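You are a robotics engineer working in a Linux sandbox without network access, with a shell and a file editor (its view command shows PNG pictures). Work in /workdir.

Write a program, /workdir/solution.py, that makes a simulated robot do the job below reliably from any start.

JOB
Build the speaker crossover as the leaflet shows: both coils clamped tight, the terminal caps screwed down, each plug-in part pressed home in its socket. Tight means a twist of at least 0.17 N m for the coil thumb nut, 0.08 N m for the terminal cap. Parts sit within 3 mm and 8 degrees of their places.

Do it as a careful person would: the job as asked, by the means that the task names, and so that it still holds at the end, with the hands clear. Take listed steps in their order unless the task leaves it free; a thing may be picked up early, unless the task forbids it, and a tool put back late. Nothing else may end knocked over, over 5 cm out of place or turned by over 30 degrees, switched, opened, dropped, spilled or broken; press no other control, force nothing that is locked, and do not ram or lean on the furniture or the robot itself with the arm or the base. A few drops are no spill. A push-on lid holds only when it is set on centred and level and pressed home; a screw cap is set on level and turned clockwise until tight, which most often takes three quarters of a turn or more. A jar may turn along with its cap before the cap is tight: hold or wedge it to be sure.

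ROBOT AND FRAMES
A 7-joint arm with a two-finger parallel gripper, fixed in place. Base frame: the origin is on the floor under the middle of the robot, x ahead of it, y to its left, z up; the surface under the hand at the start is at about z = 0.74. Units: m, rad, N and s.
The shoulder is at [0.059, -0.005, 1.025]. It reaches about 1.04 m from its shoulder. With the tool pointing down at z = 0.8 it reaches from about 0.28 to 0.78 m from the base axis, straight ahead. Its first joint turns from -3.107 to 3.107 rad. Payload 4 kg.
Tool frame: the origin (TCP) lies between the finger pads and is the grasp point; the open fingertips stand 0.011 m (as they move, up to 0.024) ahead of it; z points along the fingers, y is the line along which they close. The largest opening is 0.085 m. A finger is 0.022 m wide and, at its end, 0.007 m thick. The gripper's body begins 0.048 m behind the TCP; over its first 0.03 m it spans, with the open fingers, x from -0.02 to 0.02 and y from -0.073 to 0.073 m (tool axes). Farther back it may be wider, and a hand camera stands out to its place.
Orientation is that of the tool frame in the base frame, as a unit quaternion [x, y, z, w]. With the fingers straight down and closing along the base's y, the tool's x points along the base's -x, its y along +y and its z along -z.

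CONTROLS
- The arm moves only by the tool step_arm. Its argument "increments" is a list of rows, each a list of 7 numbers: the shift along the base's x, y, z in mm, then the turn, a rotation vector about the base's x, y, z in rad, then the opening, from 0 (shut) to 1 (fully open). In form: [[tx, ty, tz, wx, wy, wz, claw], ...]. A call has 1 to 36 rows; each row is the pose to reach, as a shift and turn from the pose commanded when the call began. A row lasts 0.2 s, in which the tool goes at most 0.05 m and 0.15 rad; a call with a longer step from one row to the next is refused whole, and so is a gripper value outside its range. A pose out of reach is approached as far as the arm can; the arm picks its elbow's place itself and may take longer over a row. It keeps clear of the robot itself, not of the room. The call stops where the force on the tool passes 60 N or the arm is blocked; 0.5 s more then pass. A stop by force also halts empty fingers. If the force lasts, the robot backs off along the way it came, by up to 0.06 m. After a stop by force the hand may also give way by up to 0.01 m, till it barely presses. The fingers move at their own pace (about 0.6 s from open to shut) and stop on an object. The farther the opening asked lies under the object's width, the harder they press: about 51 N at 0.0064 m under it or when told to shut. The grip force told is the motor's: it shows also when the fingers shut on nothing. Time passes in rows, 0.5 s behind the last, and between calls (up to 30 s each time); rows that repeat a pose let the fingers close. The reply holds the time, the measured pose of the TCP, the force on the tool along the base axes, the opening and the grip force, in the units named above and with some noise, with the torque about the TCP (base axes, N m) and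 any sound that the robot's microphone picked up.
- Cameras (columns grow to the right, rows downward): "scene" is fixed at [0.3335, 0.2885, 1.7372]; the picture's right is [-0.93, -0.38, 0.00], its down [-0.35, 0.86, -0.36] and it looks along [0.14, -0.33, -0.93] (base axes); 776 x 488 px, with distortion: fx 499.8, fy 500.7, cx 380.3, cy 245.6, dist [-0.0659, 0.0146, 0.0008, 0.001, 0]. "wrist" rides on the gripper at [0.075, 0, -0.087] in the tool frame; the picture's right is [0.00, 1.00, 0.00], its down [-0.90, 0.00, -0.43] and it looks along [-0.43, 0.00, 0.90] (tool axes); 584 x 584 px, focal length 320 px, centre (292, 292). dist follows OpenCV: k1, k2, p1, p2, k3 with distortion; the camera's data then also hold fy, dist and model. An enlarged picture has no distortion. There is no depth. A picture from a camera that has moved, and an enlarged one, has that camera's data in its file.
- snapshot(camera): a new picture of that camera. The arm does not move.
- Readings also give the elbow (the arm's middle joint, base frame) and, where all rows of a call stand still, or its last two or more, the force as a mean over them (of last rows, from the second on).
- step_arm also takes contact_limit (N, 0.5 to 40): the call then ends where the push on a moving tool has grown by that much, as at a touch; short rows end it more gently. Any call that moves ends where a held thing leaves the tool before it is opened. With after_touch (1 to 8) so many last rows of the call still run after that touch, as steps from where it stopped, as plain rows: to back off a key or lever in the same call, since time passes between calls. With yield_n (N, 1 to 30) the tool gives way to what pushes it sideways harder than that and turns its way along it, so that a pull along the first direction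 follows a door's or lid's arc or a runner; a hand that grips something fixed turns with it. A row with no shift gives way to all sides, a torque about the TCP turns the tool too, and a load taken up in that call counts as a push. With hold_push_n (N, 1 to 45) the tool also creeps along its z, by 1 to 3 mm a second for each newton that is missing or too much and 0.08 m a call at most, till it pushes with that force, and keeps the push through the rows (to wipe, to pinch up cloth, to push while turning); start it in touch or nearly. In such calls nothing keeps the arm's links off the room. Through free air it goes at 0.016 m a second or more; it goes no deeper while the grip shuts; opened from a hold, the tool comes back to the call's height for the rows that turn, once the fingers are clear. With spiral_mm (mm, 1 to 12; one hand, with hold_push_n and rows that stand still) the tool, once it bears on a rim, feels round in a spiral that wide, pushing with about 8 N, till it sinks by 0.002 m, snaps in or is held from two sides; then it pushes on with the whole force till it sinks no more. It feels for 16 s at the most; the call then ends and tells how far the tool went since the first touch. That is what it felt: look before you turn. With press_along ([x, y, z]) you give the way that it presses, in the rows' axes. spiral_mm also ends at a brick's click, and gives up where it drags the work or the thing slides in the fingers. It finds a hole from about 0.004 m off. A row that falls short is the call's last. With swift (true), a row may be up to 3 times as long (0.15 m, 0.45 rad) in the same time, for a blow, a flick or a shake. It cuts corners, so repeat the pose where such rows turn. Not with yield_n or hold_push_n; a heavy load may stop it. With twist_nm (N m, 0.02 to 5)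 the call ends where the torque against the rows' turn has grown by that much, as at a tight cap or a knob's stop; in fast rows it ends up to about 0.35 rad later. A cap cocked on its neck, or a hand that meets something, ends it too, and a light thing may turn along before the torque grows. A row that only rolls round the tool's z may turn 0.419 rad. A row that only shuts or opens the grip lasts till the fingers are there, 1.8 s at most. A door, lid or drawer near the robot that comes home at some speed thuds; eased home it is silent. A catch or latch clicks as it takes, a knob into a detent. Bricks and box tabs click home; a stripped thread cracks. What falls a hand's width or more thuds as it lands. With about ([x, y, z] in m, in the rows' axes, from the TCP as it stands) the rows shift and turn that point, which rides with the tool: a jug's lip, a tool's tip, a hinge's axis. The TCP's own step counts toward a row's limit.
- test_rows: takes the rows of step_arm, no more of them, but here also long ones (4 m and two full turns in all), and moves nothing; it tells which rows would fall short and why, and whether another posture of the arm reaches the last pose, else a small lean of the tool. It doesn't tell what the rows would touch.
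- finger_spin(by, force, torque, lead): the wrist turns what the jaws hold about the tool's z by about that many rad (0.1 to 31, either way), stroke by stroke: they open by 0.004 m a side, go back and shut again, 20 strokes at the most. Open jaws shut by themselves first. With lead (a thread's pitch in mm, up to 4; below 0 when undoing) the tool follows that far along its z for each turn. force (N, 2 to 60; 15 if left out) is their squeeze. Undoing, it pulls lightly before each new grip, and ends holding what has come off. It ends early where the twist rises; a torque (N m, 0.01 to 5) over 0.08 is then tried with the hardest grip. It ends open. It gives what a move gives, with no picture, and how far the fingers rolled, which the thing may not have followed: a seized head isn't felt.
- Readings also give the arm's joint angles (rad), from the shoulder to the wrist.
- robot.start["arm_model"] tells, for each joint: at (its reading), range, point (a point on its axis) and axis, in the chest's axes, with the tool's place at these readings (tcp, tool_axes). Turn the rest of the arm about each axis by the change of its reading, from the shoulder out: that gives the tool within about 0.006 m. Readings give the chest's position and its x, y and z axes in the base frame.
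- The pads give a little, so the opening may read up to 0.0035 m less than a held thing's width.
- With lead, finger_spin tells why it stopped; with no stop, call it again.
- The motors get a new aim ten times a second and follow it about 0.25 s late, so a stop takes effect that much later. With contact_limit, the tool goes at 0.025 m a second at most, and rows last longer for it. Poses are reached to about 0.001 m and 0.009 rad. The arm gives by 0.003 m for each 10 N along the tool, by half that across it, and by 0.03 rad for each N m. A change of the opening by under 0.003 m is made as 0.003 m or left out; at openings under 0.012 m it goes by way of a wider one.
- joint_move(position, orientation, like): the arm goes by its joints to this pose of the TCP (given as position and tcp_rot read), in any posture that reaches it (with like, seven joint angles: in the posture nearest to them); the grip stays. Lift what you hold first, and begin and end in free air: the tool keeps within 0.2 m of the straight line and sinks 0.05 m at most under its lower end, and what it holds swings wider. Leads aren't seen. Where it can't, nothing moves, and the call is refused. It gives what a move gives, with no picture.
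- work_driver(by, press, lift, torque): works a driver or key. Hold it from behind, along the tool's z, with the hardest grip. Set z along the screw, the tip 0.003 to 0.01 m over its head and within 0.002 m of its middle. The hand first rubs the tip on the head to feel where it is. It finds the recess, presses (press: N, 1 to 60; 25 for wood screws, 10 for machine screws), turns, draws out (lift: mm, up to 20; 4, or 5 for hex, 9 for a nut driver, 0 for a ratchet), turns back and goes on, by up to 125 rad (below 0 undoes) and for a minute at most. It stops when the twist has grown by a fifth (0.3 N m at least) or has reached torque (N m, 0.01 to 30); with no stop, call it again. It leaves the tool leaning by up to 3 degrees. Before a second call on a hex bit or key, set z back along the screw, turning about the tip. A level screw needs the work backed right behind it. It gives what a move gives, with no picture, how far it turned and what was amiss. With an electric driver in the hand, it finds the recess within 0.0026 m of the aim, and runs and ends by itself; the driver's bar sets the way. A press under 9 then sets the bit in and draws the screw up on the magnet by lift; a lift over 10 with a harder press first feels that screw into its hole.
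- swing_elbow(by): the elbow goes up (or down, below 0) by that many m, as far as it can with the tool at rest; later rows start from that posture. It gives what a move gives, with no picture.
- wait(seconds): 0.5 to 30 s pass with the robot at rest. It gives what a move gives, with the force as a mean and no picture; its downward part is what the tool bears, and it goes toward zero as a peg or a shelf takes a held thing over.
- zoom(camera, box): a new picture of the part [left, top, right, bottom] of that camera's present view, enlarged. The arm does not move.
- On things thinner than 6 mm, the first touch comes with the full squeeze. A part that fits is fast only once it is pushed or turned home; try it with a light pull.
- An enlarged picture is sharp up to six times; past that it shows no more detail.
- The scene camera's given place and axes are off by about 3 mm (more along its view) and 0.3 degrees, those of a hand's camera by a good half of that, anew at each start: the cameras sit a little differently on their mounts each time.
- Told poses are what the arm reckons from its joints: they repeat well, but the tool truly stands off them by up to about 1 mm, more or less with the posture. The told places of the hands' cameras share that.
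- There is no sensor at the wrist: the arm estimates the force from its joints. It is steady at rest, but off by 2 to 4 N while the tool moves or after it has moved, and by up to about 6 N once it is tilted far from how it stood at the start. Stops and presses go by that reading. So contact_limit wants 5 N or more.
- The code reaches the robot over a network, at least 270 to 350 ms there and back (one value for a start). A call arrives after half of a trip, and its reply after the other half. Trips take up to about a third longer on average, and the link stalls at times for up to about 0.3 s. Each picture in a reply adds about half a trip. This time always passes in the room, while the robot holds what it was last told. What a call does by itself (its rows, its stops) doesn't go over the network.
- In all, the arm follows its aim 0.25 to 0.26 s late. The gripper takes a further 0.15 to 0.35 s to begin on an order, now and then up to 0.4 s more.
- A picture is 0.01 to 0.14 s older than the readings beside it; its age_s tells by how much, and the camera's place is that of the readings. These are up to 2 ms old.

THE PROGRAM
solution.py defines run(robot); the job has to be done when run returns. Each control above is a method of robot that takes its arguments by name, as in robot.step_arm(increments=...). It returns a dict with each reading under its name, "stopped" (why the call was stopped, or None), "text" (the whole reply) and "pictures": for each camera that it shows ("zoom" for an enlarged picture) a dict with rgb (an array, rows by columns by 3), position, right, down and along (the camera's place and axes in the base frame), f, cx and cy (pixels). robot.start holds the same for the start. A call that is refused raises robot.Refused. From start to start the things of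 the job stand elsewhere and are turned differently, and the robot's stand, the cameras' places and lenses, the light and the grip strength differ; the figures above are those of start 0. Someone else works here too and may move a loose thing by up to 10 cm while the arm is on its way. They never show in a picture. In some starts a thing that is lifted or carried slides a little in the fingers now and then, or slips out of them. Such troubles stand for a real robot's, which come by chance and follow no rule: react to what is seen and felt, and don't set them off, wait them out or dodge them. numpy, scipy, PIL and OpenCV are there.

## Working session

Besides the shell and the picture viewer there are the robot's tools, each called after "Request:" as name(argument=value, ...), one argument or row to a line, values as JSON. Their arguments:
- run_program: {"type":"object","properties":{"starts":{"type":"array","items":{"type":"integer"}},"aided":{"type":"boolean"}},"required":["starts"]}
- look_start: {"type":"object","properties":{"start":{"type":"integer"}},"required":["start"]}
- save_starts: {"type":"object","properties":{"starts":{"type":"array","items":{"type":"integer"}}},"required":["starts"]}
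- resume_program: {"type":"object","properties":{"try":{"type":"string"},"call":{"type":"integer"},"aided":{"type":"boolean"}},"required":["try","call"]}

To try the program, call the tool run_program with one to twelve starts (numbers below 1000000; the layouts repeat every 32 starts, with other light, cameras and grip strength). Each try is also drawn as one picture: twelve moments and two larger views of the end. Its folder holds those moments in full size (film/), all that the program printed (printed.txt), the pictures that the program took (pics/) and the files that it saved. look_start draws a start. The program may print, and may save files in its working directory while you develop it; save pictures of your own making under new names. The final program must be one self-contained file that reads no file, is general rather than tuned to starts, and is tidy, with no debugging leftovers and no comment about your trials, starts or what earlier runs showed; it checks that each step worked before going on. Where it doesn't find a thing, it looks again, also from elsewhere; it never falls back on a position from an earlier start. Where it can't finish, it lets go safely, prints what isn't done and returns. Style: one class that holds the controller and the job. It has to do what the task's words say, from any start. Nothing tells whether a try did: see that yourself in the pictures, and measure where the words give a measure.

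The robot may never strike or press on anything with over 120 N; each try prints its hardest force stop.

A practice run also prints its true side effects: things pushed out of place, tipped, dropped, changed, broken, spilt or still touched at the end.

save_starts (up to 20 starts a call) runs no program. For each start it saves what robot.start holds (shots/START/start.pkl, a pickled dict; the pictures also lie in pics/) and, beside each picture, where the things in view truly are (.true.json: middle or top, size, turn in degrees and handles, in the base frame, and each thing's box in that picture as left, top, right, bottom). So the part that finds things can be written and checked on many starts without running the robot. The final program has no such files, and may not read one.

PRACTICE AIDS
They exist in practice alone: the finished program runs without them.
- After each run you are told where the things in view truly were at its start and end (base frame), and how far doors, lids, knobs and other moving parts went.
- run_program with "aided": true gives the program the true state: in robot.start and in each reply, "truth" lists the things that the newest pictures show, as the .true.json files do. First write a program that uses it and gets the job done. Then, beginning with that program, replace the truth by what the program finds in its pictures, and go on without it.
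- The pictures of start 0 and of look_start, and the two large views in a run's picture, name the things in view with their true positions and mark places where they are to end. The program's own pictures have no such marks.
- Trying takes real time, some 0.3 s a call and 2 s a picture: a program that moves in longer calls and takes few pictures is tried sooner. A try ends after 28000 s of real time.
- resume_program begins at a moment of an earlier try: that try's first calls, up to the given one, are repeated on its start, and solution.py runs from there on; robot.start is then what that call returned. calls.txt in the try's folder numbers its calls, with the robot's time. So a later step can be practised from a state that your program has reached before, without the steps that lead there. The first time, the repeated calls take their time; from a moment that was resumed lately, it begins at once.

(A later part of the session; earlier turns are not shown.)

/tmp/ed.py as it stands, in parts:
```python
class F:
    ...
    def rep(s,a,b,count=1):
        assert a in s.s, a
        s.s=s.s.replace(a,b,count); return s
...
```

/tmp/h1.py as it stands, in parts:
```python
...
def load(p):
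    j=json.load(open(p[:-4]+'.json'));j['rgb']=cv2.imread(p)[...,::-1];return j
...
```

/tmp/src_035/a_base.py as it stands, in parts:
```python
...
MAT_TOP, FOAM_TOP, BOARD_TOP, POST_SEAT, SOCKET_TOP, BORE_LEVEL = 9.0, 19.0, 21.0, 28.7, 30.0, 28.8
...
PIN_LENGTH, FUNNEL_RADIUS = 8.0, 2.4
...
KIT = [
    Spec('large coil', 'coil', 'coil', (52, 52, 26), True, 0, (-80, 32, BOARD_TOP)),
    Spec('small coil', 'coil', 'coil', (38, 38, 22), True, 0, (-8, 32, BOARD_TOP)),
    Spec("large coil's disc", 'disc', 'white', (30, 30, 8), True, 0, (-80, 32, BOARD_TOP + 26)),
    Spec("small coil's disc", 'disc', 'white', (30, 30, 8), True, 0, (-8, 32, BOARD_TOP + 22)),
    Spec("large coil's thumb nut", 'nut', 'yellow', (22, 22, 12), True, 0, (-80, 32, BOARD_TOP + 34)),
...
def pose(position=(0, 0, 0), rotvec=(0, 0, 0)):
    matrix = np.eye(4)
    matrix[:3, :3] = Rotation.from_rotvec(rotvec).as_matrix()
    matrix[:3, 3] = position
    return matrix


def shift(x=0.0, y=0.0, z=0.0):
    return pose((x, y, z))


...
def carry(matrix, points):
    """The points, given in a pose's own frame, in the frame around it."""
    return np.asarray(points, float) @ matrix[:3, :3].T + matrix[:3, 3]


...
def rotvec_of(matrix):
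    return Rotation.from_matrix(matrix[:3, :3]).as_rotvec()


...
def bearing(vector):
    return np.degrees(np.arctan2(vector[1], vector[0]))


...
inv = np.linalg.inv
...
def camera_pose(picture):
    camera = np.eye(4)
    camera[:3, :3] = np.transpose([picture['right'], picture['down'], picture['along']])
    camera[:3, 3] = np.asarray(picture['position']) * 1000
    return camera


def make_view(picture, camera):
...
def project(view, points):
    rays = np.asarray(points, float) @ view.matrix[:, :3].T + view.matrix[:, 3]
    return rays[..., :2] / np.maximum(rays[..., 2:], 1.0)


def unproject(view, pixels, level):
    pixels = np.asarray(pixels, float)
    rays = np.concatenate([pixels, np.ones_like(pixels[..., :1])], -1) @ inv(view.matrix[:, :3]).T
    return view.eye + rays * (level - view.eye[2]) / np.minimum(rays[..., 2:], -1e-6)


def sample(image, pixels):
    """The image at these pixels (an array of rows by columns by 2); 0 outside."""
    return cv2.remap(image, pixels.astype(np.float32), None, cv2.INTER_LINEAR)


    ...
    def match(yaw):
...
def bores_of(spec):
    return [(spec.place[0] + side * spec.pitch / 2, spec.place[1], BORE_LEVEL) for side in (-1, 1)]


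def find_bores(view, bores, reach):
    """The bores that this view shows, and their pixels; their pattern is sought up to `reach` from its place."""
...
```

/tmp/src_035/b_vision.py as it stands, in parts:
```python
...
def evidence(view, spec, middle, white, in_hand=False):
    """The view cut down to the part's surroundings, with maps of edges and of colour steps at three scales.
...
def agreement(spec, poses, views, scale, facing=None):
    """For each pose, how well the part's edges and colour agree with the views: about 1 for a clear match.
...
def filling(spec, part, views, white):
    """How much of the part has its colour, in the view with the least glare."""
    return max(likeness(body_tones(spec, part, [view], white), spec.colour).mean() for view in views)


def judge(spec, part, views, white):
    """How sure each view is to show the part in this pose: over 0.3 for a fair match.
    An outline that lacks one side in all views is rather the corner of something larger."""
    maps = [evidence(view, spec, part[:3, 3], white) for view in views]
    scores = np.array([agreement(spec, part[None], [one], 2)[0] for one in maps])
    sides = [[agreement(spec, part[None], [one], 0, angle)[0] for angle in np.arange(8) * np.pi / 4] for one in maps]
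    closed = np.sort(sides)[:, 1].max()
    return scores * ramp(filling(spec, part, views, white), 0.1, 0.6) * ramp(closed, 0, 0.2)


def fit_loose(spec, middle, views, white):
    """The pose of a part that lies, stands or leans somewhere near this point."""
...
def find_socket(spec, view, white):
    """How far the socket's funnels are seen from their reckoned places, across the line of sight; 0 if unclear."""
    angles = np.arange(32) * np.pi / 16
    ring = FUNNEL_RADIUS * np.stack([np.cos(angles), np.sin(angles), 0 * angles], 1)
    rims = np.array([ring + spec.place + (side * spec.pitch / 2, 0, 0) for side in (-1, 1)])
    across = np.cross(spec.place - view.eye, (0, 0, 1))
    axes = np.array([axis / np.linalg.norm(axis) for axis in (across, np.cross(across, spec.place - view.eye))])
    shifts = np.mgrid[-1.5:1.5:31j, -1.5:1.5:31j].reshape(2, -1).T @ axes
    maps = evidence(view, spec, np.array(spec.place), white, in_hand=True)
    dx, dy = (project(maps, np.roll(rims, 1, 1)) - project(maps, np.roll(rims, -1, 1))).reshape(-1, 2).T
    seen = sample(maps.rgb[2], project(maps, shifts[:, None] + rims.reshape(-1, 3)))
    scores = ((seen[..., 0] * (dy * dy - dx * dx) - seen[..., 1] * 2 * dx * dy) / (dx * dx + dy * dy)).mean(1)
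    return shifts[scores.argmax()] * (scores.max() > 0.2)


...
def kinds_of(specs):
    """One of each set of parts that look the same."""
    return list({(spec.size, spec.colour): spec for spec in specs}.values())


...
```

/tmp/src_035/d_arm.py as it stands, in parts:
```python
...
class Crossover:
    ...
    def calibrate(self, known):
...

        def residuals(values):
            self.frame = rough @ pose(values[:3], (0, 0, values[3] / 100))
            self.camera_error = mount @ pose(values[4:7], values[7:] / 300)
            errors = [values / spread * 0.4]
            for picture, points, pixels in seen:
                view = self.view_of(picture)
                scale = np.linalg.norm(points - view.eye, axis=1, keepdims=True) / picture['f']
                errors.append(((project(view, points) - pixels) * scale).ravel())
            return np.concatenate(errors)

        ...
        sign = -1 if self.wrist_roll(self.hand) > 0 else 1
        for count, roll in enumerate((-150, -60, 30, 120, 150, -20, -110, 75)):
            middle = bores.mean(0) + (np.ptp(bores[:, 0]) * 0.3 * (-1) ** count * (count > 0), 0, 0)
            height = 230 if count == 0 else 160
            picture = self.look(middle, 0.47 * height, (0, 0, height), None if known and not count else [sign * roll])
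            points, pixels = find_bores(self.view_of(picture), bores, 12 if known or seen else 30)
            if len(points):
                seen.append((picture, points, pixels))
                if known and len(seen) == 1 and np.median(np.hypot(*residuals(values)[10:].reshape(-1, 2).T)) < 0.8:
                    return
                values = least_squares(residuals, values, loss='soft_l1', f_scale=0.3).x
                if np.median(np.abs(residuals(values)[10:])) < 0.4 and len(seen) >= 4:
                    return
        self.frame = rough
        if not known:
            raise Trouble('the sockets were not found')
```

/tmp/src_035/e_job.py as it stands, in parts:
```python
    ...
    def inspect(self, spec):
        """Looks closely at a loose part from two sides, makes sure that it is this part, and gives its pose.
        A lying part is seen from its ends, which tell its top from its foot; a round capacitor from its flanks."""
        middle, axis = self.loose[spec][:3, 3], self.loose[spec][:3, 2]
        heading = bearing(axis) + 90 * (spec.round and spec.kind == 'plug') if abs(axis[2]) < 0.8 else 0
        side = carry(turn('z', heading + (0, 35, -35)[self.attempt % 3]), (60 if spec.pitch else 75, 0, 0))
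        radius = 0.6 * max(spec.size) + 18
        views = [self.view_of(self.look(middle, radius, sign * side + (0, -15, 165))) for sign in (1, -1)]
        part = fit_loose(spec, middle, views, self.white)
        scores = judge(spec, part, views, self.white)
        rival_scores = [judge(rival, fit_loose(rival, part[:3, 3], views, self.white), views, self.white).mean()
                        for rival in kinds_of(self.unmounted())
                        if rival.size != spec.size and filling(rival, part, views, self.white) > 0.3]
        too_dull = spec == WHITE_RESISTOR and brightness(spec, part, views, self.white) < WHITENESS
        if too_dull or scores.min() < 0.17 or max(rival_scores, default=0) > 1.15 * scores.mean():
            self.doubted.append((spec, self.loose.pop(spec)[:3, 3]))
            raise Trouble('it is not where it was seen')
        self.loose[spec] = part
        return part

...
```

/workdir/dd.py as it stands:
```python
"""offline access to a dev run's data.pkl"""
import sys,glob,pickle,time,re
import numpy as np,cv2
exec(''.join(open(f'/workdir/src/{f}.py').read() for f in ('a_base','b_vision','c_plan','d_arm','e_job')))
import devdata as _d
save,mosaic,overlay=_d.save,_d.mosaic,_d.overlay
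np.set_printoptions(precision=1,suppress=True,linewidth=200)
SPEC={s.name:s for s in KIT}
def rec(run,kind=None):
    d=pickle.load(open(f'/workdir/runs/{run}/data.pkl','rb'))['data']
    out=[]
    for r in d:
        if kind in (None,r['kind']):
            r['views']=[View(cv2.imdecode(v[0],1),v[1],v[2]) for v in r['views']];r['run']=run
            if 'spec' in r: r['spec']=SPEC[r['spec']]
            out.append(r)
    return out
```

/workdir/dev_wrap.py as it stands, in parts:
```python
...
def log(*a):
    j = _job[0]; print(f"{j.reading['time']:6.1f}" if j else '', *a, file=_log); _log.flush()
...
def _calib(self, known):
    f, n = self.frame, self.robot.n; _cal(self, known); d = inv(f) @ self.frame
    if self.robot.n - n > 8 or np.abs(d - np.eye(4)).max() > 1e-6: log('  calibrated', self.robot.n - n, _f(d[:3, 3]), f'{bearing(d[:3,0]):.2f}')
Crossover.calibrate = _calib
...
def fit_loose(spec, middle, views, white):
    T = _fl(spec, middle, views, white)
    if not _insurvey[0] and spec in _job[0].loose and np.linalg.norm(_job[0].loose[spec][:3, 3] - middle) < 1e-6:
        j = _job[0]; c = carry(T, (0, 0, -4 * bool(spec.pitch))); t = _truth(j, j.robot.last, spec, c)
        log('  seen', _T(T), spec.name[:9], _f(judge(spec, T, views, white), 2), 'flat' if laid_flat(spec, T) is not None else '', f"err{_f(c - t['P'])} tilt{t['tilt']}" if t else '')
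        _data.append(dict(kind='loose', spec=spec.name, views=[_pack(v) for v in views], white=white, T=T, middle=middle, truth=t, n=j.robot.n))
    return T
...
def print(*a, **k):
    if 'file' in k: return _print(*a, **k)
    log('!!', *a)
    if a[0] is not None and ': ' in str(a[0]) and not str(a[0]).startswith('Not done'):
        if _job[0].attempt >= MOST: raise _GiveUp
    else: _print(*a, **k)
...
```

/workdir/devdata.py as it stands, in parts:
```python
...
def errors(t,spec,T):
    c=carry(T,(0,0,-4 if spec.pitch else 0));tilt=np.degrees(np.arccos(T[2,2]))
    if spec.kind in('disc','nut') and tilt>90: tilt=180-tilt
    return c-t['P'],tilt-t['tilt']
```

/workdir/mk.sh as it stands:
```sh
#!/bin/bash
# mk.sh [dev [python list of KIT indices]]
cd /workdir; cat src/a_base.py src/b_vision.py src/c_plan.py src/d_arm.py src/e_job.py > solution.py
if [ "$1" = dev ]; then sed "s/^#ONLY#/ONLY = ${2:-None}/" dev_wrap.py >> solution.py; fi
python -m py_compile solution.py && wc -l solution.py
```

View /workdir/pics/a.png

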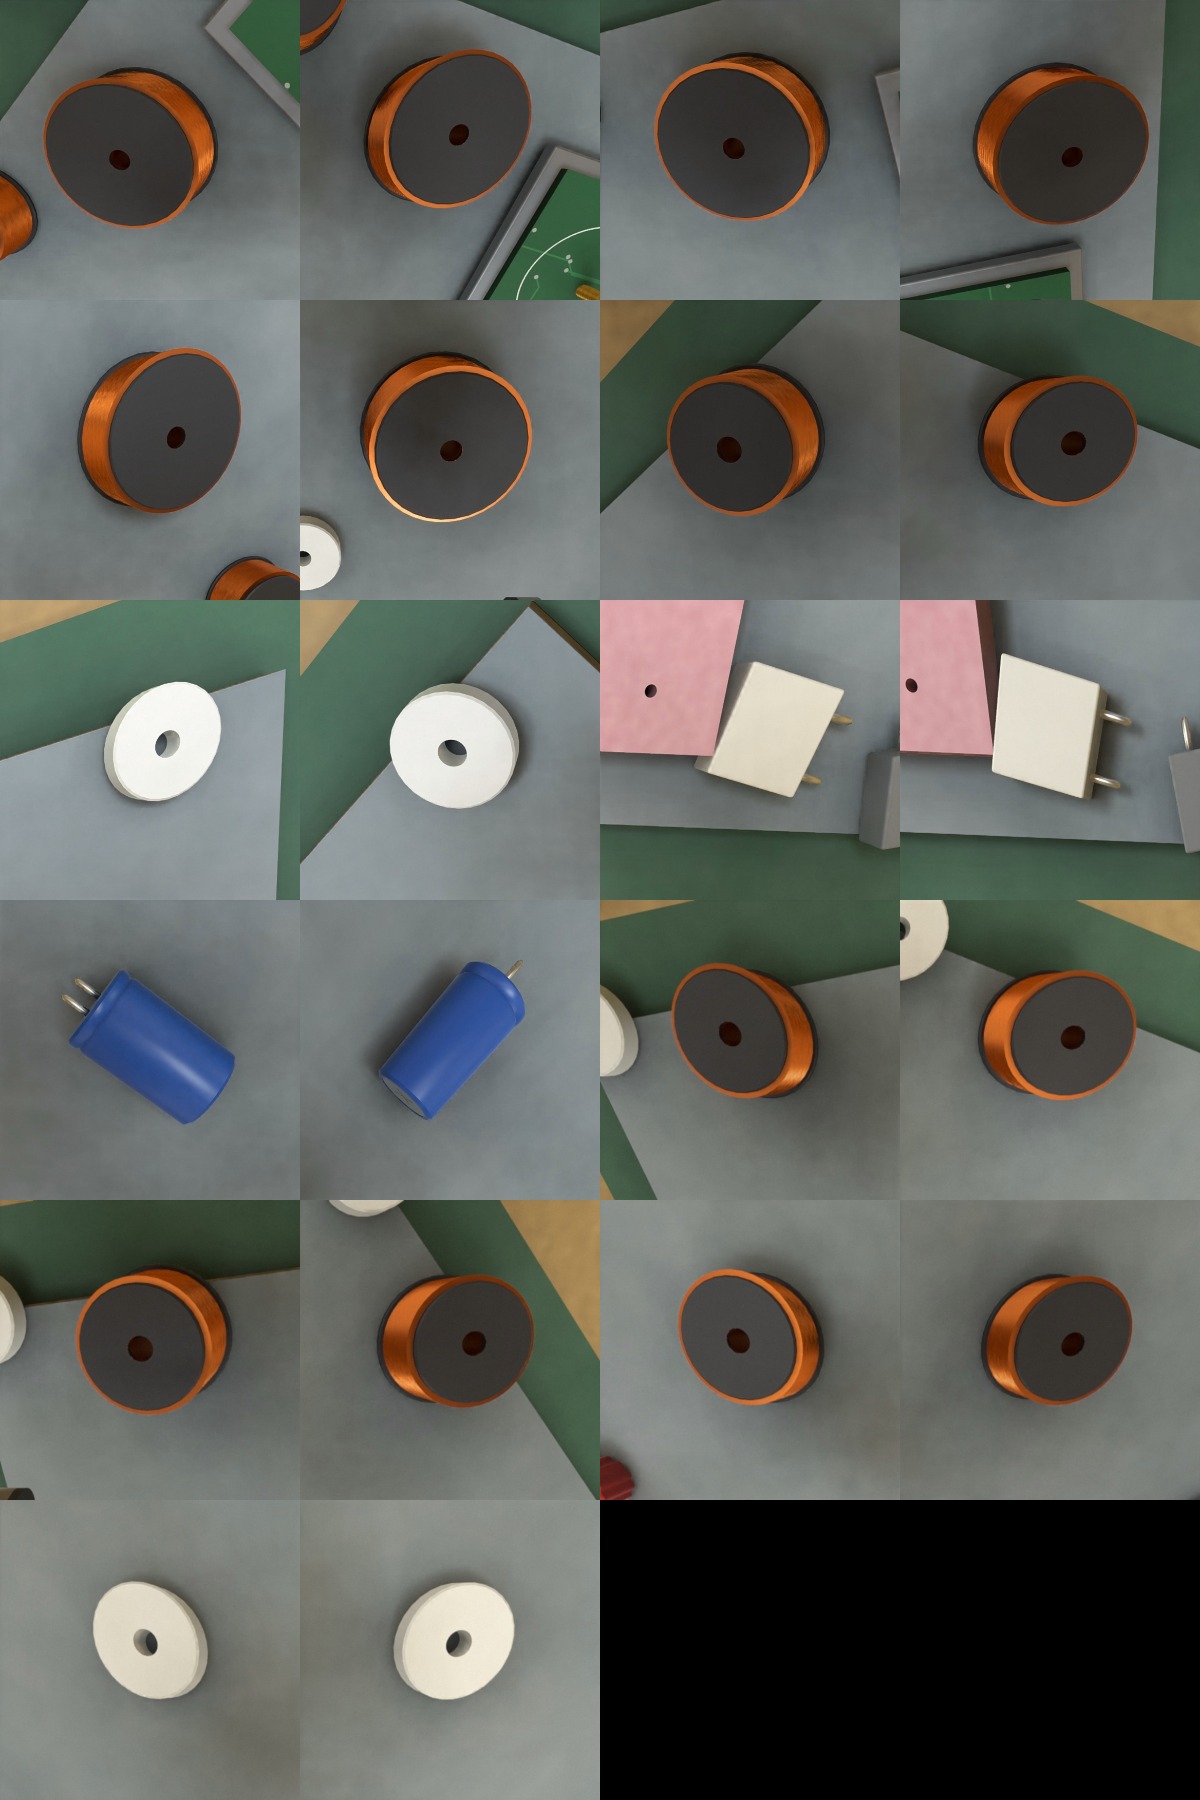

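```bash
cd /workdir && cat > /tmp/lo2.py <<'E'
import sys; sys.path.insert(0,"/workdir")
from dd import *
for run in sorted(glob.glob('runs/035_*')):
    run=run[5:]
    d=pickle.load(open(f'runs/{run}/data.pkl','rb'))
    out=[]
    for r in rec(run,'loose')[:14]:
        sp,T=r['spec'],r['T']
        sh=[]
        for v in r['views']:
            m=evidence(v,sp,T[:3,3],r['white'])
            g=np.mgrid[-3:3.1:.25,-3:3.1:.25,0:1].reshape(3,-1).T
            P=np.repeat(T[None],len(g),0);P[:,:3,3]+=g
            a=agreement(sp,P,[m],2); sh.append(g[a.argmax()][:2])
        out.append(np.linalg.norm(sh[0]-sh[1]))
    n=open(f'runs/{run}/log.txt').read().count('calibrated')
    print(run[9:],n,d['err'][:3,3],np.degrees(rotvec_of(d['err'])).round(2).tolist(),np.array(out))
E
OMP_NUM_THREADS=1 python /tmp/lo2.py; grep calibrated runs/035_start97/log.txt runs/035_start98/log.txt
```

```text
100 2 [ 0.3 -0.9 -0.3] [-0.35, -0.16, 0.44] [0.2 0.7 0.  0.2 0.6 0.8 0.5 0.4 0.2 0.7 0.  0.2 0.5 0.5]
101 1 [-0.9 -0.4  0.2] [-0.0, -0.19, -0.01] [0.2 0.2 0.8 0.6 0.2 0.  0.  0.  0.6 0.  0.  0.  0.2 0.2]
102 2 [-0.5 -0.6  2.5] [-0.22, 0.31, -0.05] [1.8 0.8 1.5 0.6 0.9 0.5 0.5 0.  0.7 0.  0.6 0.5 0.8 0.2]
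103 1 [-0. -0. -1.] [0.01, -0.0, 0.0] [0.8 0.4 0.5 0.  0.5 0.  0.2 0.2 0.  0.  0.4 0.5 0.4 0. ]
105 3 [-1.2 -0.1  0.2] [0.16, -0.14, 0.17] [0.  0.  0.2 0.5 0.5 0.7 0.5 0.2 0.  0.5 0.7 1.  0.6 0. ]
77 2 [ 1.  -2.3  0.3] [0.27, 0.01, 0.19] [0.8 0.8 0.2 0.  0.  0.2 0.  0.8 0.  0.5 0.4 0.  0.4 0. ]
78 2 [-1.2  0.2 -0.4] [0.12, -0.19, 0.06] [0.6 0.5 0.4 0.6 0.2 0.9 0.7 0.5 0.7 0.  0.5 0.2 0.6 0.5]
96 4 [-2.  -1.4 -2.3] [-0.76, -0.01, -0.35] [1.4 0.8 0.7 0.6 0.5 1.  0.7 1.  0.9 0.4 0.5 0.  0.2 0.5]
97 13 [ 1.2 -3.   3. ] [-1.09, -0.14, 0.04] [2.3 2.1 2.6 1.3 1.5 1.6 0.9 1.6 1.5 1.5 1.5 2.  1.6 1.6]
98 4 [0.8 1.5 2.6] [-0.11, -0.44, -0.31] [0.2 1.8 2.1 1.7 0.  0.  0.  1.  0.5 1.6 0.2 0.2 0.  1.8]
runs/035_start97/log.txt:  27.1   calibrated 13 [-3.9 1.8 -0.0] 0.14
runs/035_start97/log.txt: 128.0   calibrated 15 [2.0 -1.4 0.0] -0.21
runs/035_start97/log.txt: 398.6   calibrated 15 [-1.4 0.5 0.0] 0.21
runs/035_start97/log.txt: 467.7   calibrated 12 [0.8 -0.1 0.0] -0.11
runs/035_start97/log.txt: 590.3   calibrated 25 [-0.0 0.0 0.0] -0.00
runs/035_start97/log.txt: 755.2   calibrated 18 [-1.2 0.3 -0.0] 0.10
runs/035_start97/log.txt: 832.9   calibrated 18 [0.1 -0.1 -0.0] -0.00
runs/035_start97/log.txt:1119.0   calibrated 25 [0.0 0.0 0.0] -0.00
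runs/035_start97/log.txt:1366.5   calibrated 12 [1.3 -0.5 0.0] -0.15
runs/035_start97/log.txt:1690.3   calibrated 25 [0.0 0.0 0.0] -0.00
runs/035_start97/log.txt:2182.4   calibrated 19 [-0.9 0.6 -0.0] 0.18
runs/035_start97/log.txt:2286.8   calibrated 15 [0.5 0.1 -0.0] -0.04
runs/035_start97/log.txt:2487.4   calibrated 12 [0.8 0.2 0.0] -0.04
runs/035_start98/log.txt:  27.7   calibrated 13 [0.9 2.9 0.0] -0.00
runs/035_start98/log.txt: 133.9   calibrated 12 [-0.2 -1.2 -0.0] -0.04
runs/035_start98/log.txt:1661.0   calibrated 12 [-0.3 0.1 -0.1] 0.11
runs/035_start98/log.txt:1852.7   calibrated 15 [0.3 0.0 -0.0] -0.05
```

```bash
cd /workdir && cat > /tmp/so.py <<'E'
import sys; sys.path.insert(0,"/workdir")
from dd import *
def fs(spec, view, white, R):
    angles = np.arange(32) * np.pi / 16
    ring = FUNNEL_RADIUS * np.stack([np.cos(angles), np.sin(angles), 0 * angles], 1)
    rims = np.array([ring + spec.place + (side * spec.pitch / 2, 0, 0) for side in (-1, 1)])
    across = np.cross(spec.place - view.eye, (0, 0, 1))
    axes = np.array([axis / np.linalg.norm(axis) for axis in (across, np.cross(across, spec.place - view.eye))])
    g=np.mgrid[-R:R+.01:.1, -R:R+.01:.1].reshape(2, -1).T
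    shifts = g @ axes
    maps = evidence(view, spec, np.array(spec.place), white, in_hand=True)
    dx, dy = (project(maps, np.roll(rims, 1, 1)) - project(maps, np.roll(rims, -1, 1))).reshape(-1, 2).T
    seen = sample(maps.rgb[2], project(maps, shifts[:, None] + rims.reshape(-1, 3)))
    scores = ((seen[..., 0] * (dy * dy - dx * dx) - seen[..., 1] * 2 * dx * dy) / (dx * dx + dy * dy)).mean(1)
    return g[scores.argmax()], scores.max()
n=0
for run in sorted(glob.glob('runs/03[45]_*')):
    run=run[5:]
    for r in rec(run,'held'):
        sp=r['spec']
        if not sp.pitch or np.linalg.norm(r['T'][:2,3]-sp.place[:2])>8 or r['T'][2,3]>85: continue
        a,s=fs(sp,r['views'][0],r['white'],1.5);b,t=fs(sp,r['views'][0],r['white'],2.5);n+=1
        if np.linalg.norm(a-b)>.05 or np.abs(a).max()>1.15: print(run,sp.name[:8],a,f'{s:.2f}',b,f'{t:.2f}')
print(n)
E
OMP_NUM_THREADS=1 python /tmp/so.py; grep -h "IN " runs/035_*/log.txt | awk '{print $3}' | sort | uniq -c; grep "IN False" runs/035_*/log.txt
```

```text
034_start35 white re [-0.1  0. ] 0.23 [-0.2 -2.5] 0.24
034_start35 grey res [-1.  -0.3] 0.02 [-2.3  2.5] 0.03
034_start35 fuse [-1.2 -0.1] 0.02 [1.5 2.5] 0.08
034_start43 grey res [-0.1  1.5] 0.07 [0.1 2. ] 0.16
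034_start43 fuse [1.5 0.6] 0.02 [ 2.5 -2.1] 0.03
034_start48 grey res [-0.9  0.4] 0.07 [-1.3 -1.7] 0.07
034_start48 fuse [1.5 1.1] 0.01 [0.1 2.3] 0.12
034_start48 bass cap [-1.5  0.1] 0.10 [0.8 2.5] 0.12
034_start74 grey res [ 1.5 -0.1] 0.05 [ 2.4 -0.2] 0.05
034_start74 fuse [ 1.  -0.4] 0.01 [-2.5  2.5] 0.10
034_start77 grey res [-1.5  0.3] 0.01 [-1.7  2.5] 0.12
034_start82 grey res [1.5 1.5] 0.13 [2.  1.5] 0.13
034_start82 fuse [-1.5 -0.3] 0.01 [ 1.  -2.5] 0.04
034_start85 grey res [1.2 1.5] 0.12 [2.  1.8] 0.18
034_start85 fuse [-0.4  0.5] 0.02 [2.1 2.5] 0.15
035_start101 bass cap [-1.4  0.2] 0.45 [-1.4  0.2] 0.45
035_start102 grey res [-0.6  1.5] 0.14 [-1.6  1.7] 0.17
035_start102 fuse [-1.  -1.5] 0.02 [-0.9 -1.9] 0.03
035_start103 fuse [-0.6  1.5] 0.01 [0.  2.5] 0.05
035_start77 grey res [0.  1.5] 0.05 [0.3 1.9] 0.11
035_start77 fuse [-1.5 -1.4] 0.03 [ 2.1 -2.5] 0.07
035_start96 fuse [-1.5 -1.4] 0.02 [-2.5  2.5] 0.16
035_start96 bass cap [-1.4  1.3] 0.09 [ 2.5 -1.1] 0.12
035_start97 white re [-0.1 -0.2] 0.21 [-1.3 -1.9] 0.29
035_start97 white re [-1.4 -0.3] 0.22 [-1.4 -2. ] 0.34
035_start97 grey res [-1.5 -1.5] 0.30 [-1.5 -1.5] 0.30
035_start97 relay [-0.8  1.5] 0.18 [-2.2 -1.3] 0.30
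035_start97 relay [-0.8  1.5] 0.18 [-2.4 -1.1] 0.32
035_start97 relay [-1.5 -0.9] 0.18 [-2.2 -0.8] 0.32
035_start97 fuse [-1.4 -1.4] 0.32 [-1.4 -1.4] 0.32
035_start97 midrange [-1.2 -0.4] 0.44 [-1.2 -0.4] 0.44
035_start97 bass cap [-1.3 -1. ] 0.46 [-1.3 -1. ] 0.46
035_start97 bass cap [-1.3 -1.2] 0.37 [-1.3 -1.2] 0.37
035_start97 bass cap [-1.2 -1. ] 0.51 [-1.2 -1. ] 0.51
035_start97 bass cap [-1.3 -1.1] 0.42 [-1.3 -1.1] 0.42
035_start98 fuse [-0.3  1.5] 0.06 [-0.2  1.8] 0.10
035_start98 midrange [-1.3 -0.7] 0.30 [-1.3 -0.7] 0.30
147
      7 False
    150 True
runs/035_start78/log.txt:1606.6   IN False [-0.1 0.6 8.1] lean31 head90
runs/035_start97/log.txt:1804.5   IN False [-0.2 -0.0 6.0] lean40 head90
runs/035_start97/log.txt:2070.5   IN False [0.0 0.7 7.0] lean30 head90
runs/035_start97/log.txt:2089.2   IN False [0.2 0.3 7.1] lean31 head90
runs/035_start97/log.txt:2563.2   IN False [-0.1 0.5 6.3] lean30 head166
runs/035_start97/log.txt:2582.1   IN False [0.1 0.2 6.1] lean31 head165
runs/035_start97/log.txt:2601.0   IN False [0.2 -0.2 6.2] lean30 head166
```

```bash
cd /workdir && ls runs/035_start97/pics | head -12; ls runs/035_start97/pics | wc -l; cat runs/035_start97/pics/$(ls runs/035_start97/pics | grep zoom.json | head -1); echo; cat runs/035_start97/pics/000_wrist.json; echo; head -30 runs/035_start97/calls.txt | cut -c1-150
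```

```text
000_scene.json
000_scene.png
000_wrist.json
000_wrist.png
006_zoom.json
006_zoom.png
010_zoom.json
010_zoom.png
013_zoom.json
013_zoom.png
018_zoom.json
018_zoom.png
456
{"position": [0.5233, 0.1171, 0.9989], "right": [-0.7006, 0.7136, 0.0026], "down": [0.6467, 0.6334, 0.4251], "along": [0.3016, 0.2995, -0.9052], "f": 574.3, "cx": 343.2, "cy": 463.6, "age_s": 0.022}
{"position": [0.3805, -0.0647, 1.1514], "right": [-0.0038, 1.0, -0.0035], "down": [0.9014, 0.0049, 0.4329], "along": [0.4329, -0.0015, -0.9014], "f": 319.6, "cx": 292.0, "cy": 292.0, "age_s": 0.042}
1 0.7 s test_rows
2 5.9 s step_arm
3 11.4 s step_arm
4 11.7 s zoom
5 12.3 s test_rows
6 16.8 s step_arm
7 17.1 s zoom
8 17.7 s test_rows
9 21.5 s step_arm
10 21.9 s zoom
11 22.5 s test_rows
12 27.1 s step_arm
13 27.4 s zoom
14 28.1 s test_rows
15 28.4 s test_rows
16 28.8 s test_rows
17 29.1 s test_rows
18 29.5 s test_rows
19 29.9 s test_rows
20 30.2 s test_rows
21 30.6 s test_rows
22 30.9 s test_rows
23 31.3 s test_rows
24 31.6 s test_rows
25 32.0 s test_rows
26 33.8 s step_arm
27 42.8 s joint_move
28 43.1 s test_rows
29 47.2 s step_arm
30 47.6 s zoom
```

```bash
cd /workdir && cat > /tmp/cal.py <<'E'
import sys,json; sys.path.insert(0,"/workdir")
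from dd import *
import os
def load(run):
    fn=f'/tmp/cal_{run}.pkl'
    if os.path.exists(fn): return pickle.load(open(fn,'rb'))
    d=pickle.load(open(f'runs/{run}/data.pkl','rb')); frame,err=d['frame'],d['err']
    bores=np.vstack([bores_of(s) for s in KIT if s.pitch]); seen=[]
    for f in sorted(glob.glob(f'runs/{run}/pics/*_zoom.json'),key=lambda f:int(os.path.basename(f).split('_')[0])):
        p=json.load(open(f)); cam=inv(frame)@camera_pose(p)
        if abs(cam[0,3])>130 or abs(cam[1,3]+40)>60 or not 170<cam[2,3]<270: continue
        p['rgb']=cv2.imread(f[:-4]+'png')[...,::-1]
        pts,px=find_bores(make_view(p,cam@err),bores,12)
        del p['rgb']
        if len(pts)>=6: seen.append((int(os.path.basename(f).split('_')[0]),p,pts,px))
    pickle.dump((frame,err,seen),open(fn,'wb'));return frame,err,seen
def fit(frame,seen,spread,show=None):
    def res(v,S=seen,raw=False):
        F=frame@pose(v[:3],(v[10]/300,v[11]/300,v[3]/100));E=pose(v[4:7],v[7:10]/300);e=[v/spread*.4]
        for n,p,pts,px in S:
            q=dict(p,rgb=np.zeros((1,1,3)),f=p['f']*(1+v[12]/100))
            view=make_view(q,inv(F)@camera_pose(p)@E)
            if raw: e.append((unproject(view,px,BORE_LEVEL)-pts)[:,:2])
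            else: e.append(((project(view,pts)-px)*np.linalg.norm(pts-view.eye,axis=1,keepdims=True)/p['f']).ravel())
        return e[1:] if raw else np.concatenate(e)
    v=least_squares(res,np.zeros(13),loss='soft_l1',f_scale=.3).x
    if show:
        for (n,p,pts,px),e in zip(show,res(v,show,True)):
            cam=inv(frame)@camera_pose(p)
            print('   ',n,len(pts),cam[:3,3].round(),f'yaw{bearing(cam[:3,0]):.0f}',np.median(e,0),f'sd {np.abs(e-np.median(e,0)).mean():.2f}')
    return v,np.median(np.abs(res(v)[13:]))
S0=np.array((30,30,.1,5,2,2,2,1.2,1.2,1.2,.001,.001,.001))
if __name__=='__main__':
  for run in sys.argv[1:]:
    frame,err,seen=load(run)
    print(run,len(seen)); print(*fit(frame,seen[:4],S0,seen))
    for name,ch in (('all',{}),('z',{2:3}),('tilt',{10:3,11:3}),('f',{12:1}),('z tilt f',{2:3,10:3,11:3,12:1})):
        s=S0.copy()
        for k,x in ch.items(): s[k]=x
        v,m=fit(frame,seen,s); print(name,v,f'{m:.3f}')
E
OMP_NUM_THREADS=1 python /tmp/cal.py 035_start97
```

```text
035_start97 72
    6 14 [ 37. -75. 259.] yaw-130 [ 0.1 -0.1] sd 0.09
    10 6 [-36. -38. 189.] yaw-34 [ 0.5 -0.3] sd 0.16
    13 9 [ 78. -37. 189.] yaw43 [-0.6 -0.3] sd 0.07
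    18 11 [-39. -37. 189.] yaw146 [0.1 0.3] sd 0.21
    80 12 [  6.   1. 259.] yaw65 [ 2.1 -1.7] sd 0.14
    84 9 [-37. -39. 190.] yaw85 [ 0.5 -1.2] sd 0.14
    87 9 [ 80. -38. 189.] yaw-16 [ 1.1 -1.4] sd 0.11
    91 6 [-37. -38. 189.] yaw-95 [ 2.4 -0.9] sd 0.17
    95 10 [ 80. -38. 189.] yaw-137 [ 2.  -1.9] sd 0.09
    148 14 [  8.  -1. 259.] yaw-25 [ 1.6 -1.8] sd 0.17
    206 12 [  8.  -1. 259.] yaw65 [ 2.1 -1.9] sd 0.16
    270 14 [  8.  -1. 259.] yaw-25 [ 1.1 -1.3] sd 0.14
    273 6 [-38. -38. 189.] yaw-34 [ 1.4 -0.6] sd 0.16
    277 9 [ 79. -37. 189.] yaw43 [-0.1 -1.1] sd 0.08
    280 11 [-39. -38. 189.] yaw146 [ 0.5 -0.4] sd 0.21
    283 9 [ 78. -37. 189.] yaw164 [ 0.3 -0.8] sd 0.11
    313 12 [  7.   0. 259.] yaw65 [ 1.8 -1.2] sd 0.12
    317 9 [-37. -38. 189.] yaw85 [ 0.3 -0.8] sd 0.14
    320 9 [ 80. -38. 189.] yaw-16 [ 0.8 -1.1] sd 0.11
    323 6 [-38. -38. 189.] yaw-95 [ 2.  -0.8] sd 0.15
    371 14 [  8.  -1. 259.] yaw-25 [ 0.9 -1.4] sd 0.13
    374 6 [-38. -38. 189.] yaw-34 [ 1.5 -0.5] sd 0.15
    377 9 [ 80. -37. 190.] yaw43 [-0.1 -1.1] sd 0.10
    381 11 [-39. -38. 189.] yaw146 [ 0.2 -0.3] sd 0.22
    384 9 [ 78. -38. 189.] yaw164 [ 0.3 -0.8] sd 0.13
    387 6 [-38. -38. 189.] yaw6 [ 0.7 -0.5] sd 0.13
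    390 10 [ 89. -76. 189.] yaw-96 [ 1.6 -1.7] sd 0.12
    394 9 [-39. -38. 189.] yaw100 [-0.2 -0.8] sd 0.13
    425 12 [  7.  -1. 259.] yaw65 [ 1.6 -1.1] sd 0.13
    473 14 [ 21. -38. 259.] yaw-50 [ 0.2 -1.2] sd 0.24
    476 6 [-38. -39. 189.] yaw-34 [ 1.  -0.4] sd 0.16
    479 9 [ 78. -37. 189.] yaw43 [-0.3 -1. ] sd 0.10
    482 11 [-40. -39. 189.] yaw147 [ 0.2 -0.1] sd 0.22
    485 9 [ 78. -38. 188.] yaw164 [ 0.2 -0.8] sd 0.13
    489 6 [-39. -38. 189.] yaw6 [ 0.3 -0.5] sd 0.12
    518 14 [  7.   0. 258.] yaw-25 [ 0.6 -1.4] sd 0.17
    521 6 [-38. -39. 189.] yaw-34 [ 0.9 -0.5] sd 0.14
    524 9 [ 79. -38. 189.] yaw43 [-0.3 -0.9] sd 0.09
    527 11 [-39. -38. 189.] yaw146 [ 0.2 -0.3] sd 0.22
    530 9 [ 78. -37. 188.] yaw164 [ 0.  -0.8] sd 0.11
    533 6 [-39. -38. 189.] yaw6 [ 0.4 -0.6] sd 0.12
    569 14 [  6.   1. 258.] yaw-25 [ 0.9 -1.7] sd 0.15
    572 6 [-39. -39. 190.] yaw-34 [ 1.3 -0.7] sd 0.15
    575 9 [ 79. -38. 189.] yaw43 [-0.1 -1.2] sd 0.15
    578 11 [-39. -38. 189.] yaw146 [ 0.4 -0.5] sd 0.23
    581 9 [ 79. -38. 188.] yaw164 [ 0.2 -1.1] sd 0.11
    584 6 [-38. -38. 189.] yaw6 [ 0.8 -0.8] sd 0.14
    587 10 [ 88. -77. 188.] yaw-96 [ 1.5 -2.2] sd 0.11
    591 9 [-39. -38. 189.] yaw101 [ 0.3 -0.9] sd 0.15
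    624 12 [  7.   1. 259.] yaw65 [ 1.9 -1.5] sd 0.12
    627 9 [-37. -37. 189.] yaw85 [ 0.2 -1. ] sd 0.15
    631 9 [ 79. -39. 189.] yaw-16 [ 1.  -1.6] sd 0.09
    634 6 [-38. -38. 189.] yaw-95 [ 2.  -1.1] sd 0.16
    664 12 [  7.   1. 259.] yaw65 [ 2.  -1.5] sd 0.13
    695 14 [  8.  -1. 259.] yaw-25 [ 1.2 -2.2] sd 0.16
    698 6 [-38. -39. 189.] yaw-34 [ 1.7 -0.9] sd 0.12
    701 9 [ 79. -39. 188.] yaw43 [-0.1 -1.7] sd 0.17
    704 11 [-38. -39. 189.] yaw147 [ 0.6 -1.1] sd 0.17
    707 9 [ 79. -39. 189.] yaw164 [ 0.3 -1.9] sd 0.10
    710 6 [-39. -39. 190.] yaw6 [ 1.  -0.8] sd 0.11
    713 10 [ 88. -77. 189.] yaw-96 [ 1.8 -2.4] sd 0.13
    717 9 [-39. -38. 189.] yaw100 [ 0.3 -1.3] sd 0.19
    764 12 [  7.  -0. 259.] yaw65 [ 1.9 -1.7] sd 0.15
    818 11 [ 31. -79. 259.] yaw150 [ 1.8 -0.9] sd 0.18
    877 10 [ 25. -76. 259.] yaw150 [ 1.9 -1.2] sd 0.21
    964 8 [  6. -81. 259.] yaw150 [1.2 0.2] sd 0.16
    967 6 [-68. -42. 189.] yaw88 [-0.1 -0.7] sd 0.11
    976 6 [ 47. -43. 189.] yaw-133 [ 1.6 -1.4] sd 0.17
    980 6 [-68. -44. 189.] yaw49 [ 0.2 -0.7] sd 0.07
    1025 6 [-27. -77. 258.] yaw150 [1.3 0.5] sd 0.11
    1028 6 [-75. -40. 189.] yaw89 [-0.  -0.5] sd 0.08
    1037 6 [-13. -40. 189.] yaw-127 [ 1.8 -0.9] sd 0.13
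[-1.9  0.3 -0.   0.1  1.3 -3.   3.  -5.7 -0.7  0.2  0.  -0.   0. ] 0.2053415963787471
all [-1.1 -0.5 -2.4 -0.1  1.3 -0.3  5.8  0.1 -1.   0.6  0.  -0.  -0. ] 0.411
z [-1.1 -0.5 -2.7 -0.1  1.3 -0.3  6.   0.2 -1.   0.7  0.  -0.  -0. ] 0.412
tilt [-0.9 -0.3 -2.3 -0.1  1.3 -0.3  5.9  0.2 -1.   0.8  2.6 -2.4 -0. ] 0.387
f [-1.  -0.5 -2.1 -0.1  1.3 -0.7  7.2 -0.8 -1.   0.7  0.  -0.  -1.1] 0.406
z tilt f [-0.8 -0.5 -2.7 -0.1  1.3 -0.8  7.8 -0.7 -1.   0.9 -0.1 -3.1 -1.3] 0.393
```

```bash
cd /workdir && cat > /tmp/cal2.py <<'E'
import sys; sys.path.insert(0,"/tmp")
from cal import *
def fit2(frame,seen,nu):
    sp=np.array((30,30,.1,5,2,2,2,1.2,1.2,1.2))
    def views(v,S):
        F=frame@pose(v[:3],(0,0,v[3]/100));E=pose(v[4:7],v[7:10]/300)
        return [make_view(dict(p,rgb=np.zeros((1,1,3))),inv(F)@camera_pose(p)@E) for n,p,pts,px in S]
    def res(v):
        e=[v/sp*.4]
        for view,(n,p,pts,px) in zip(views(v,seen),seen):
            r=(project(view,pts)-px)*np.linalg.norm(pts-view.eye,axis=1,keepdims=True)/p['f']
            e.append((r-nu*r.mean(0)).ravel())
        return np.concatenate(e)
    v=least_squares(res,np.zeros(10),loss='soft_l1',f_scale=.3).x
    return v,views
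for run in sorted(glob.glob('runs/03[45]_*')):
    frame,err,seen=load(run[5:]); line=f'{run[5:]:13s}{len(seen):3d}'
    for nu in (0,0.8):
        v,views=fit2(frame,seen[:4],nu)
        e=np.array([np.median((unproject(w,px,BORE_LEVEL)-pts)[:,:2],0) for w,(n,p,pts,px) in zip(views(v,seen[4:]),seen[4:])])
        line+=f' | {v[4:]} rms {np.sqrt((e**2).sum(1).mean()):.2f}'
    print(line)
E
OMP_NUM_THREADS=1 timeout 560 python /tmp/cal2.py
```

```text
034_start35   19 | [-1.7 -0.   2.8 -0.5 -0.4  1.2] rms 0.43 | [-1.6  0.2  2.9 -0.  -0.4  0.4] rms 0.29
034_start43   18 | [ 1.8 -1.6 -2.1  0.2  0.7  0.7] rms 0.27 | [ 2.1 -1.6 -2.1  0.2  0.3  0.3] rms 0.25
034_start48   17 | [-0.8  0.8  4.9 -0.2 -0.9  0.1] rms 0.46 | [-1.1  0.7  4.8 -0.3 -0.3  0.1] rms 0.37
034_start72   20 | [-1.5 -1.2 -4.  -0.9  1.2  0.3] rms 0.35 | [-0.7 -0.7 -3.8  0.1  0.   0.2] rms 0.34
034_start74   19 | [ 0.9  0.7 -1.5  0.7  0.8 -0.3] rms 0.53 | [ 1.1  0.3 -1.6 -0.1  0.5 -0.2] rms 0.42
034_start77   25 | [ 1.  -2.3  0.3  1.3  0.1  0.8] rms 0.42 | [ 1.2 -2.7  0.2  0.6 -0.3  0.3] rms 0.38
034_start78   21 | [-1.4  0.1 -0.4  0.6 -0.7  0.5] rms 0.40 | [-1.7 -0.1 -0.5  0.2 -0.   0.1] rms 0.38
034_start82   18 | [-0.7 -1.2  2.4 -1.1 -0.7 -0.6] rms 0.46 | [-1.1 -0.6  2.4 -0.1 -0.  -0.3] rms 0.31
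034_start84   17 | [-0.7 -0.6  0.8 -0.1 -0.3 -0.3] rms 0.45 | [-0.9 -0.5  0.8  0.1 -0.1 -0.1] rms 0.41
034_start85   17 | [ 0.5  0.2 -1.3 -1.2 -0.7 -0.2] rms 0.42 | [ 0.2  0.6 -1.2 -0.5 -0.3 -0.1] rms 0.27
035_start100  17 | [ 0.3 -0.9 -0.3 -1.8 -0.8  2.3] rms 0.37 | [ 0.3 -0.4 -0.2 -0.9 -0.7  1. ] rms 0.39
035_start101  18 | [-0.9 -0.4  0.2 -0.  -1.  -0. ] rms 0.31 | [-1.3 -0.4  0.2 -0.  -0.3  0.1] rms 0.29
035_start102  19 | [-0.5 -0.6  2.4 -1.1  1.6 -0.2] rms 0.43 | [ 0.2 -0.   2.7 -0.2  0.4  0. ] rms 0.42
035_start103  17 | [-0.   0.  -1.   0.1 -0.   0. ] rms 0.22 | [ 0.1 -0.1 -1.  -0.  -0.2 -0. ] rms 0.23
035_start105  23 | [-1.2 -0.1  0.2  0.8 -0.7  0.9] rms 0.50 | [-1.4 -0.5 -0.   0.2 -0.1  0.2] rms 0.52
035_start77   23 | [ 1.  -2.3  0.3  1.4  0.1  1. ] rms 0.49 | [ 1.3 -2.7  0.2  0.7 -0.3  0.3] rms 0.46
035_start78   21 | [-1.2  0.2 -0.4  0.7 -1.   0.3] rms 0.54 | [-1.6 -0.1 -0.5  0.2 -0.1  0. ] rms 0.53
035_start96   24 | [-2.  -1.4 -2.3 -4.  -0.  -1.8] rms 0.69 | [-2.3  0.3 -1.9 -1.2  0.1 -0.7] rms 0.53
035_start97   72 | [ 1.3 -3.   3.  -5.7 -0.7  0.2] rms 1.66 | [ 0.6 -0.3  3.2 -1.5  0.4  0.5] rms 1.26
035_start98   27 | [ 0.9  1.4  2.8 -0.5 -2.4 -1.7] rms 1.31 | [-0.5  1.7  2.8 -0.1 -0.5 -0.3] rms 1.15
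```

```bash
cd /workdir && cat /tmp/ed.py && cat > /tmp/e1.py <<'E'
import sys; sys.path.insert(0,'/tmp')
from ed import F
with F('src/d_arm.py') as f:
    f.rep('''        def residuals(values):
            self.frame''','''        def residuals(values, discount=0.8):
            """The shift that all bores of a picture share counts less, as it varies with the arm's posture."""
            self.frame''')
    f.rep('''                errors.append(((project(view, points) - pixels) * scale).ravel())
''','''                misfits = (project(view, points) - pixels) * scale
                errors.append((misfits - discount * misfits.mean(0)).ravel())
''')
    f.rep('''                if known and len(seen) == 1 and np.median(np.hypot(*residuals(values)[10:].reshape(-1, 2).T)) < 0.8:
''','''                if known and len(seen) == 1 and np.median(np.hypot(*residuals(values, 0)[10:].reshape(-1, 2).T)) < 0.9:
''')
with F('src/b_vision.py') as f:
    f.rep('''def judge(spec, part, views, white):
    """How sure each view is to show the part in this pose: over 0.3 for a fair match.''','''def judge(spec, part, views, white, slack=0):
    """How sure each view is to show the part in this pose, or up to `slack` beside it: over 0.3 for a fair match.''')
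    f.rep('''    scores = np.array([agreement(spec, part[None], [one], 2)[0] for one in maps])
''','''    nearby = np.array([shift(x, y) @ part for x, y in product(np.arange(-slack, slack + 0.1, 0.5), repeat=2)])
    scores = np.array([agreement(spec, nearby, [one], 2).max() for one in maps])
''')
    f.rep('''np.mgrid[-1.5:1.5:31j, -1.5:1.5:31j]''','''np.mgrid[-2.5:2.5:51j, -2.5:2.5:51j]''')
    f.rep('''    return shifts[scores.argmax()] * (scores.max() > 0.2)
''','''    scores -= 0.01 * (shifts ** 2).sum(1)
    return shifts[scores.argmax()] * (scores.max() > 0.2)
''')
with F('src/e_job.py') as f:
    f.rep('''        scores = judge(spec, part, views, self.white)
        rival_scores = [judge(rival, fit_loose(rival, part[:3, 3], views, self.white), views, self.white).mean()
''','''        scores = judge(spec, part, views, self.white, 2)
        rival_scores = [judge(rival, fit_loose(rival, part[:3, 3], views, self.white), views, self.white, 2).mean()
''')
E
python /tmp/e1.py && cat > /tmp/lo3.py <<'E'
import sys; sys.path.insert(0,"/workdir")
from dd import *
n=0;lo=[]
for run in sorted(glob.glob('runs/03[45]_*')):
    for r in rec(run[5:],'loose'):
        s=judge(r['spec'],r['T'],r['views'],r['white'],2);n+=1
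        t=r['truth'];e=np.linalg.norm(carry(r['T'],(0,0,-4*bool(r['spec'].pitch)))-t['P']) if t else -1
        if s.min()<0.3 or e>4: print(run[5:],r['spec'].name,[f'{x:.2f}' for x in s],f'{e:.1f}')
print(n)
E
OMP_NUM_THREADS=1 python /tmp/lo3.py
```

```text
class F:
    def __init__(s,n): s.n='/workdir/'+n; s.s=open(s.n).read()
    def rep(s,a,b,count=1):
        assert a in s.s, a
        s.s=s.s.replace(a,b,count); return s
    def between(s,a,b,new):
        i=s.s.index(a); j=s.s.index(b,i); s.s=s.s[:i]+new+s.s[j:]; return s
    def __enter__(s): return s
    def __exit__(s,t,*a):
        if t is None: open(s.n,'w').write(s.s)
034_start35 white resistor ['0.00', '0.00'] 45.6
034_start72 large coil's disc ['0.00', '-0.00'] 99.7
034_start74 bass capacitor ['0.00', '0.00'] 70.9
034_start77 white resistor ['0.00', '0.00'] 64.7
035_start78 relay ['0.00', '0.00'] 55.7
478
```

```bash
cd /workdir && cat > /tmp/lo4.py <<'E'
import sys; sys.path.insert(0,"/workdir")
from dd import *
from collections import defaultdict
R=defaultdict(list)
for run in sorted(glob.glob('runs/03[45]_*'))[int(sys.argv[1])::2]:
    for r in rec(run[5:],'loose'):
        sp,T,V,W=r['spec'],r['T'],r['views'],r['white']
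        riv=[k for k in kinds_of(KIT) if k.size!=sp.size and filling(k,T,V,W)>.3]
        if not riv: continue
        s=judge(sp,T,V,W,2).mean()
        if s<.1: continue
        for k in riv: R[sp.name[-12:],k.name[-12:]].append(judge(k,fit_loose(k,T[:3,3],V,W),V,W,2).mean()/s)
for k,v in R.items(): print(k,len(v),f'{max(v):.2f}')
E
(OMP_NUM_THREADS=1 python /tmp/lo4.py 0 > /tmp/o0 & OMP_NUM_THREADS=1 python /tmp/lo4.py 1 > /tmp/o1; wait); paste /tmp/o0 /tmp/o1
```

```text
('large coil', 'small coil') 20 0.34	('large coil', 'small coil') 13 0.18
('large coil', 'terminal cap') 20 0.19	('large coil', 'terminal cap') 13 0.14
('small coil', 'large coil') 16 0.35	('small coil', 'large coil') 18 0.32
('small coil', 'terminal cap') 16 0.00	('small coil', 'terminal cap') 18 0.07
(" coil's disc", 'ite resistor') 23 0.30	('small coil', 'rey resistor') 3 0.05
("'s thumb nut", 'lm capacitor') 23 0.35	(" coil's disc", 'ite resistor') 34 0.34
('terminal cap', 'fuse') 13 0.43	(" coil's disc", 'rey resistor') 17 0.29
('terminal cap', 'small coil') 10 0.16	("'s thumb nut", 'lm capacitor') 26 0.34
('terminal cap', 'rey resistor') 4 0.47	('terminal cap', 'fuse') 19 0.61
('ite resistor', " coil's disc") 20 0.37	('terminal cap', 'large coil') 13 0.42
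('rey resistor', " coil's disc") 7 0.16	('terminal cap', 'small coil') 14 0.59
('rey resistor', 'terminal cap') 4 0.01	('ite resistor', " coil's disc") 12 0.26
('relay', 'large coil') 18 0.28	('rey resistor', " coil's disc") 9 0.19
('relay', 'small coil') 18 0.39	('relay', 'large coil') 19 0.24
('fuse', 'terminal cap') 18 0.84	('relay', 'small coil') 19 0.46
('lm capacitor', "'s thumb nut") 18 0.31	('fuse', 'large coil') 4 0.01
(" coil's disc", 'rey resistor') 6 0.12	('fuse', 'small coil') 4 0.07
('terminal cap', 'large coil') 5 0.10	('fuse', 'terminal cap') 21 0.78
('fuse', 'large coil') 4 0.00	('lm capacitor', "'s thumb nut") 14 0.47
('fuse', 'small coil') 8 0.07	("'s thumb nut", 'large coil') 1 0.00
('large coil', 'rey resistor') 3 0.03	("'s thumb nut", 'small coil') 5 0.10
("'s thumb nut", 'large coil') 1 0.00	("'s thumb nut", 'relay') 1 0.01
("'s thumb nut", 'small coil') 1 0.00	('terminal cap', 'rey resistor') 3 0.12
("'s thumb nut", 'relay') 1 0.02	('relay', 'terminal cap') 1 0.07
('lm capacitor', 'large coil') 1 0.01	('relay', 'fuse') 1 0.16
('small coil', 'rey resistor') 1 0.07	('large coil', 'rey resistor') 1 0.00
	('rey resistor', 'terminal cap') 3 0.04
	('relay', " coil's disc") 1 0.27
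	('relay', 'ite resistor') 1 0.62
	('rey resistor', 'large coil') 1 0.02
	('rey resistor', 'small coil') 1 0.02
```

```bash
cd /workdir && sed -i 's/_f(judge(spec, T, views, white), 2)/_f(judge(spec, T, views, white, 2), 2)/' dev_wrap.py && ./mk.sh dev && awk 'length>120' src/*.py && cp -r src /tmp/src_036
```

```text
1772 solution.py
```

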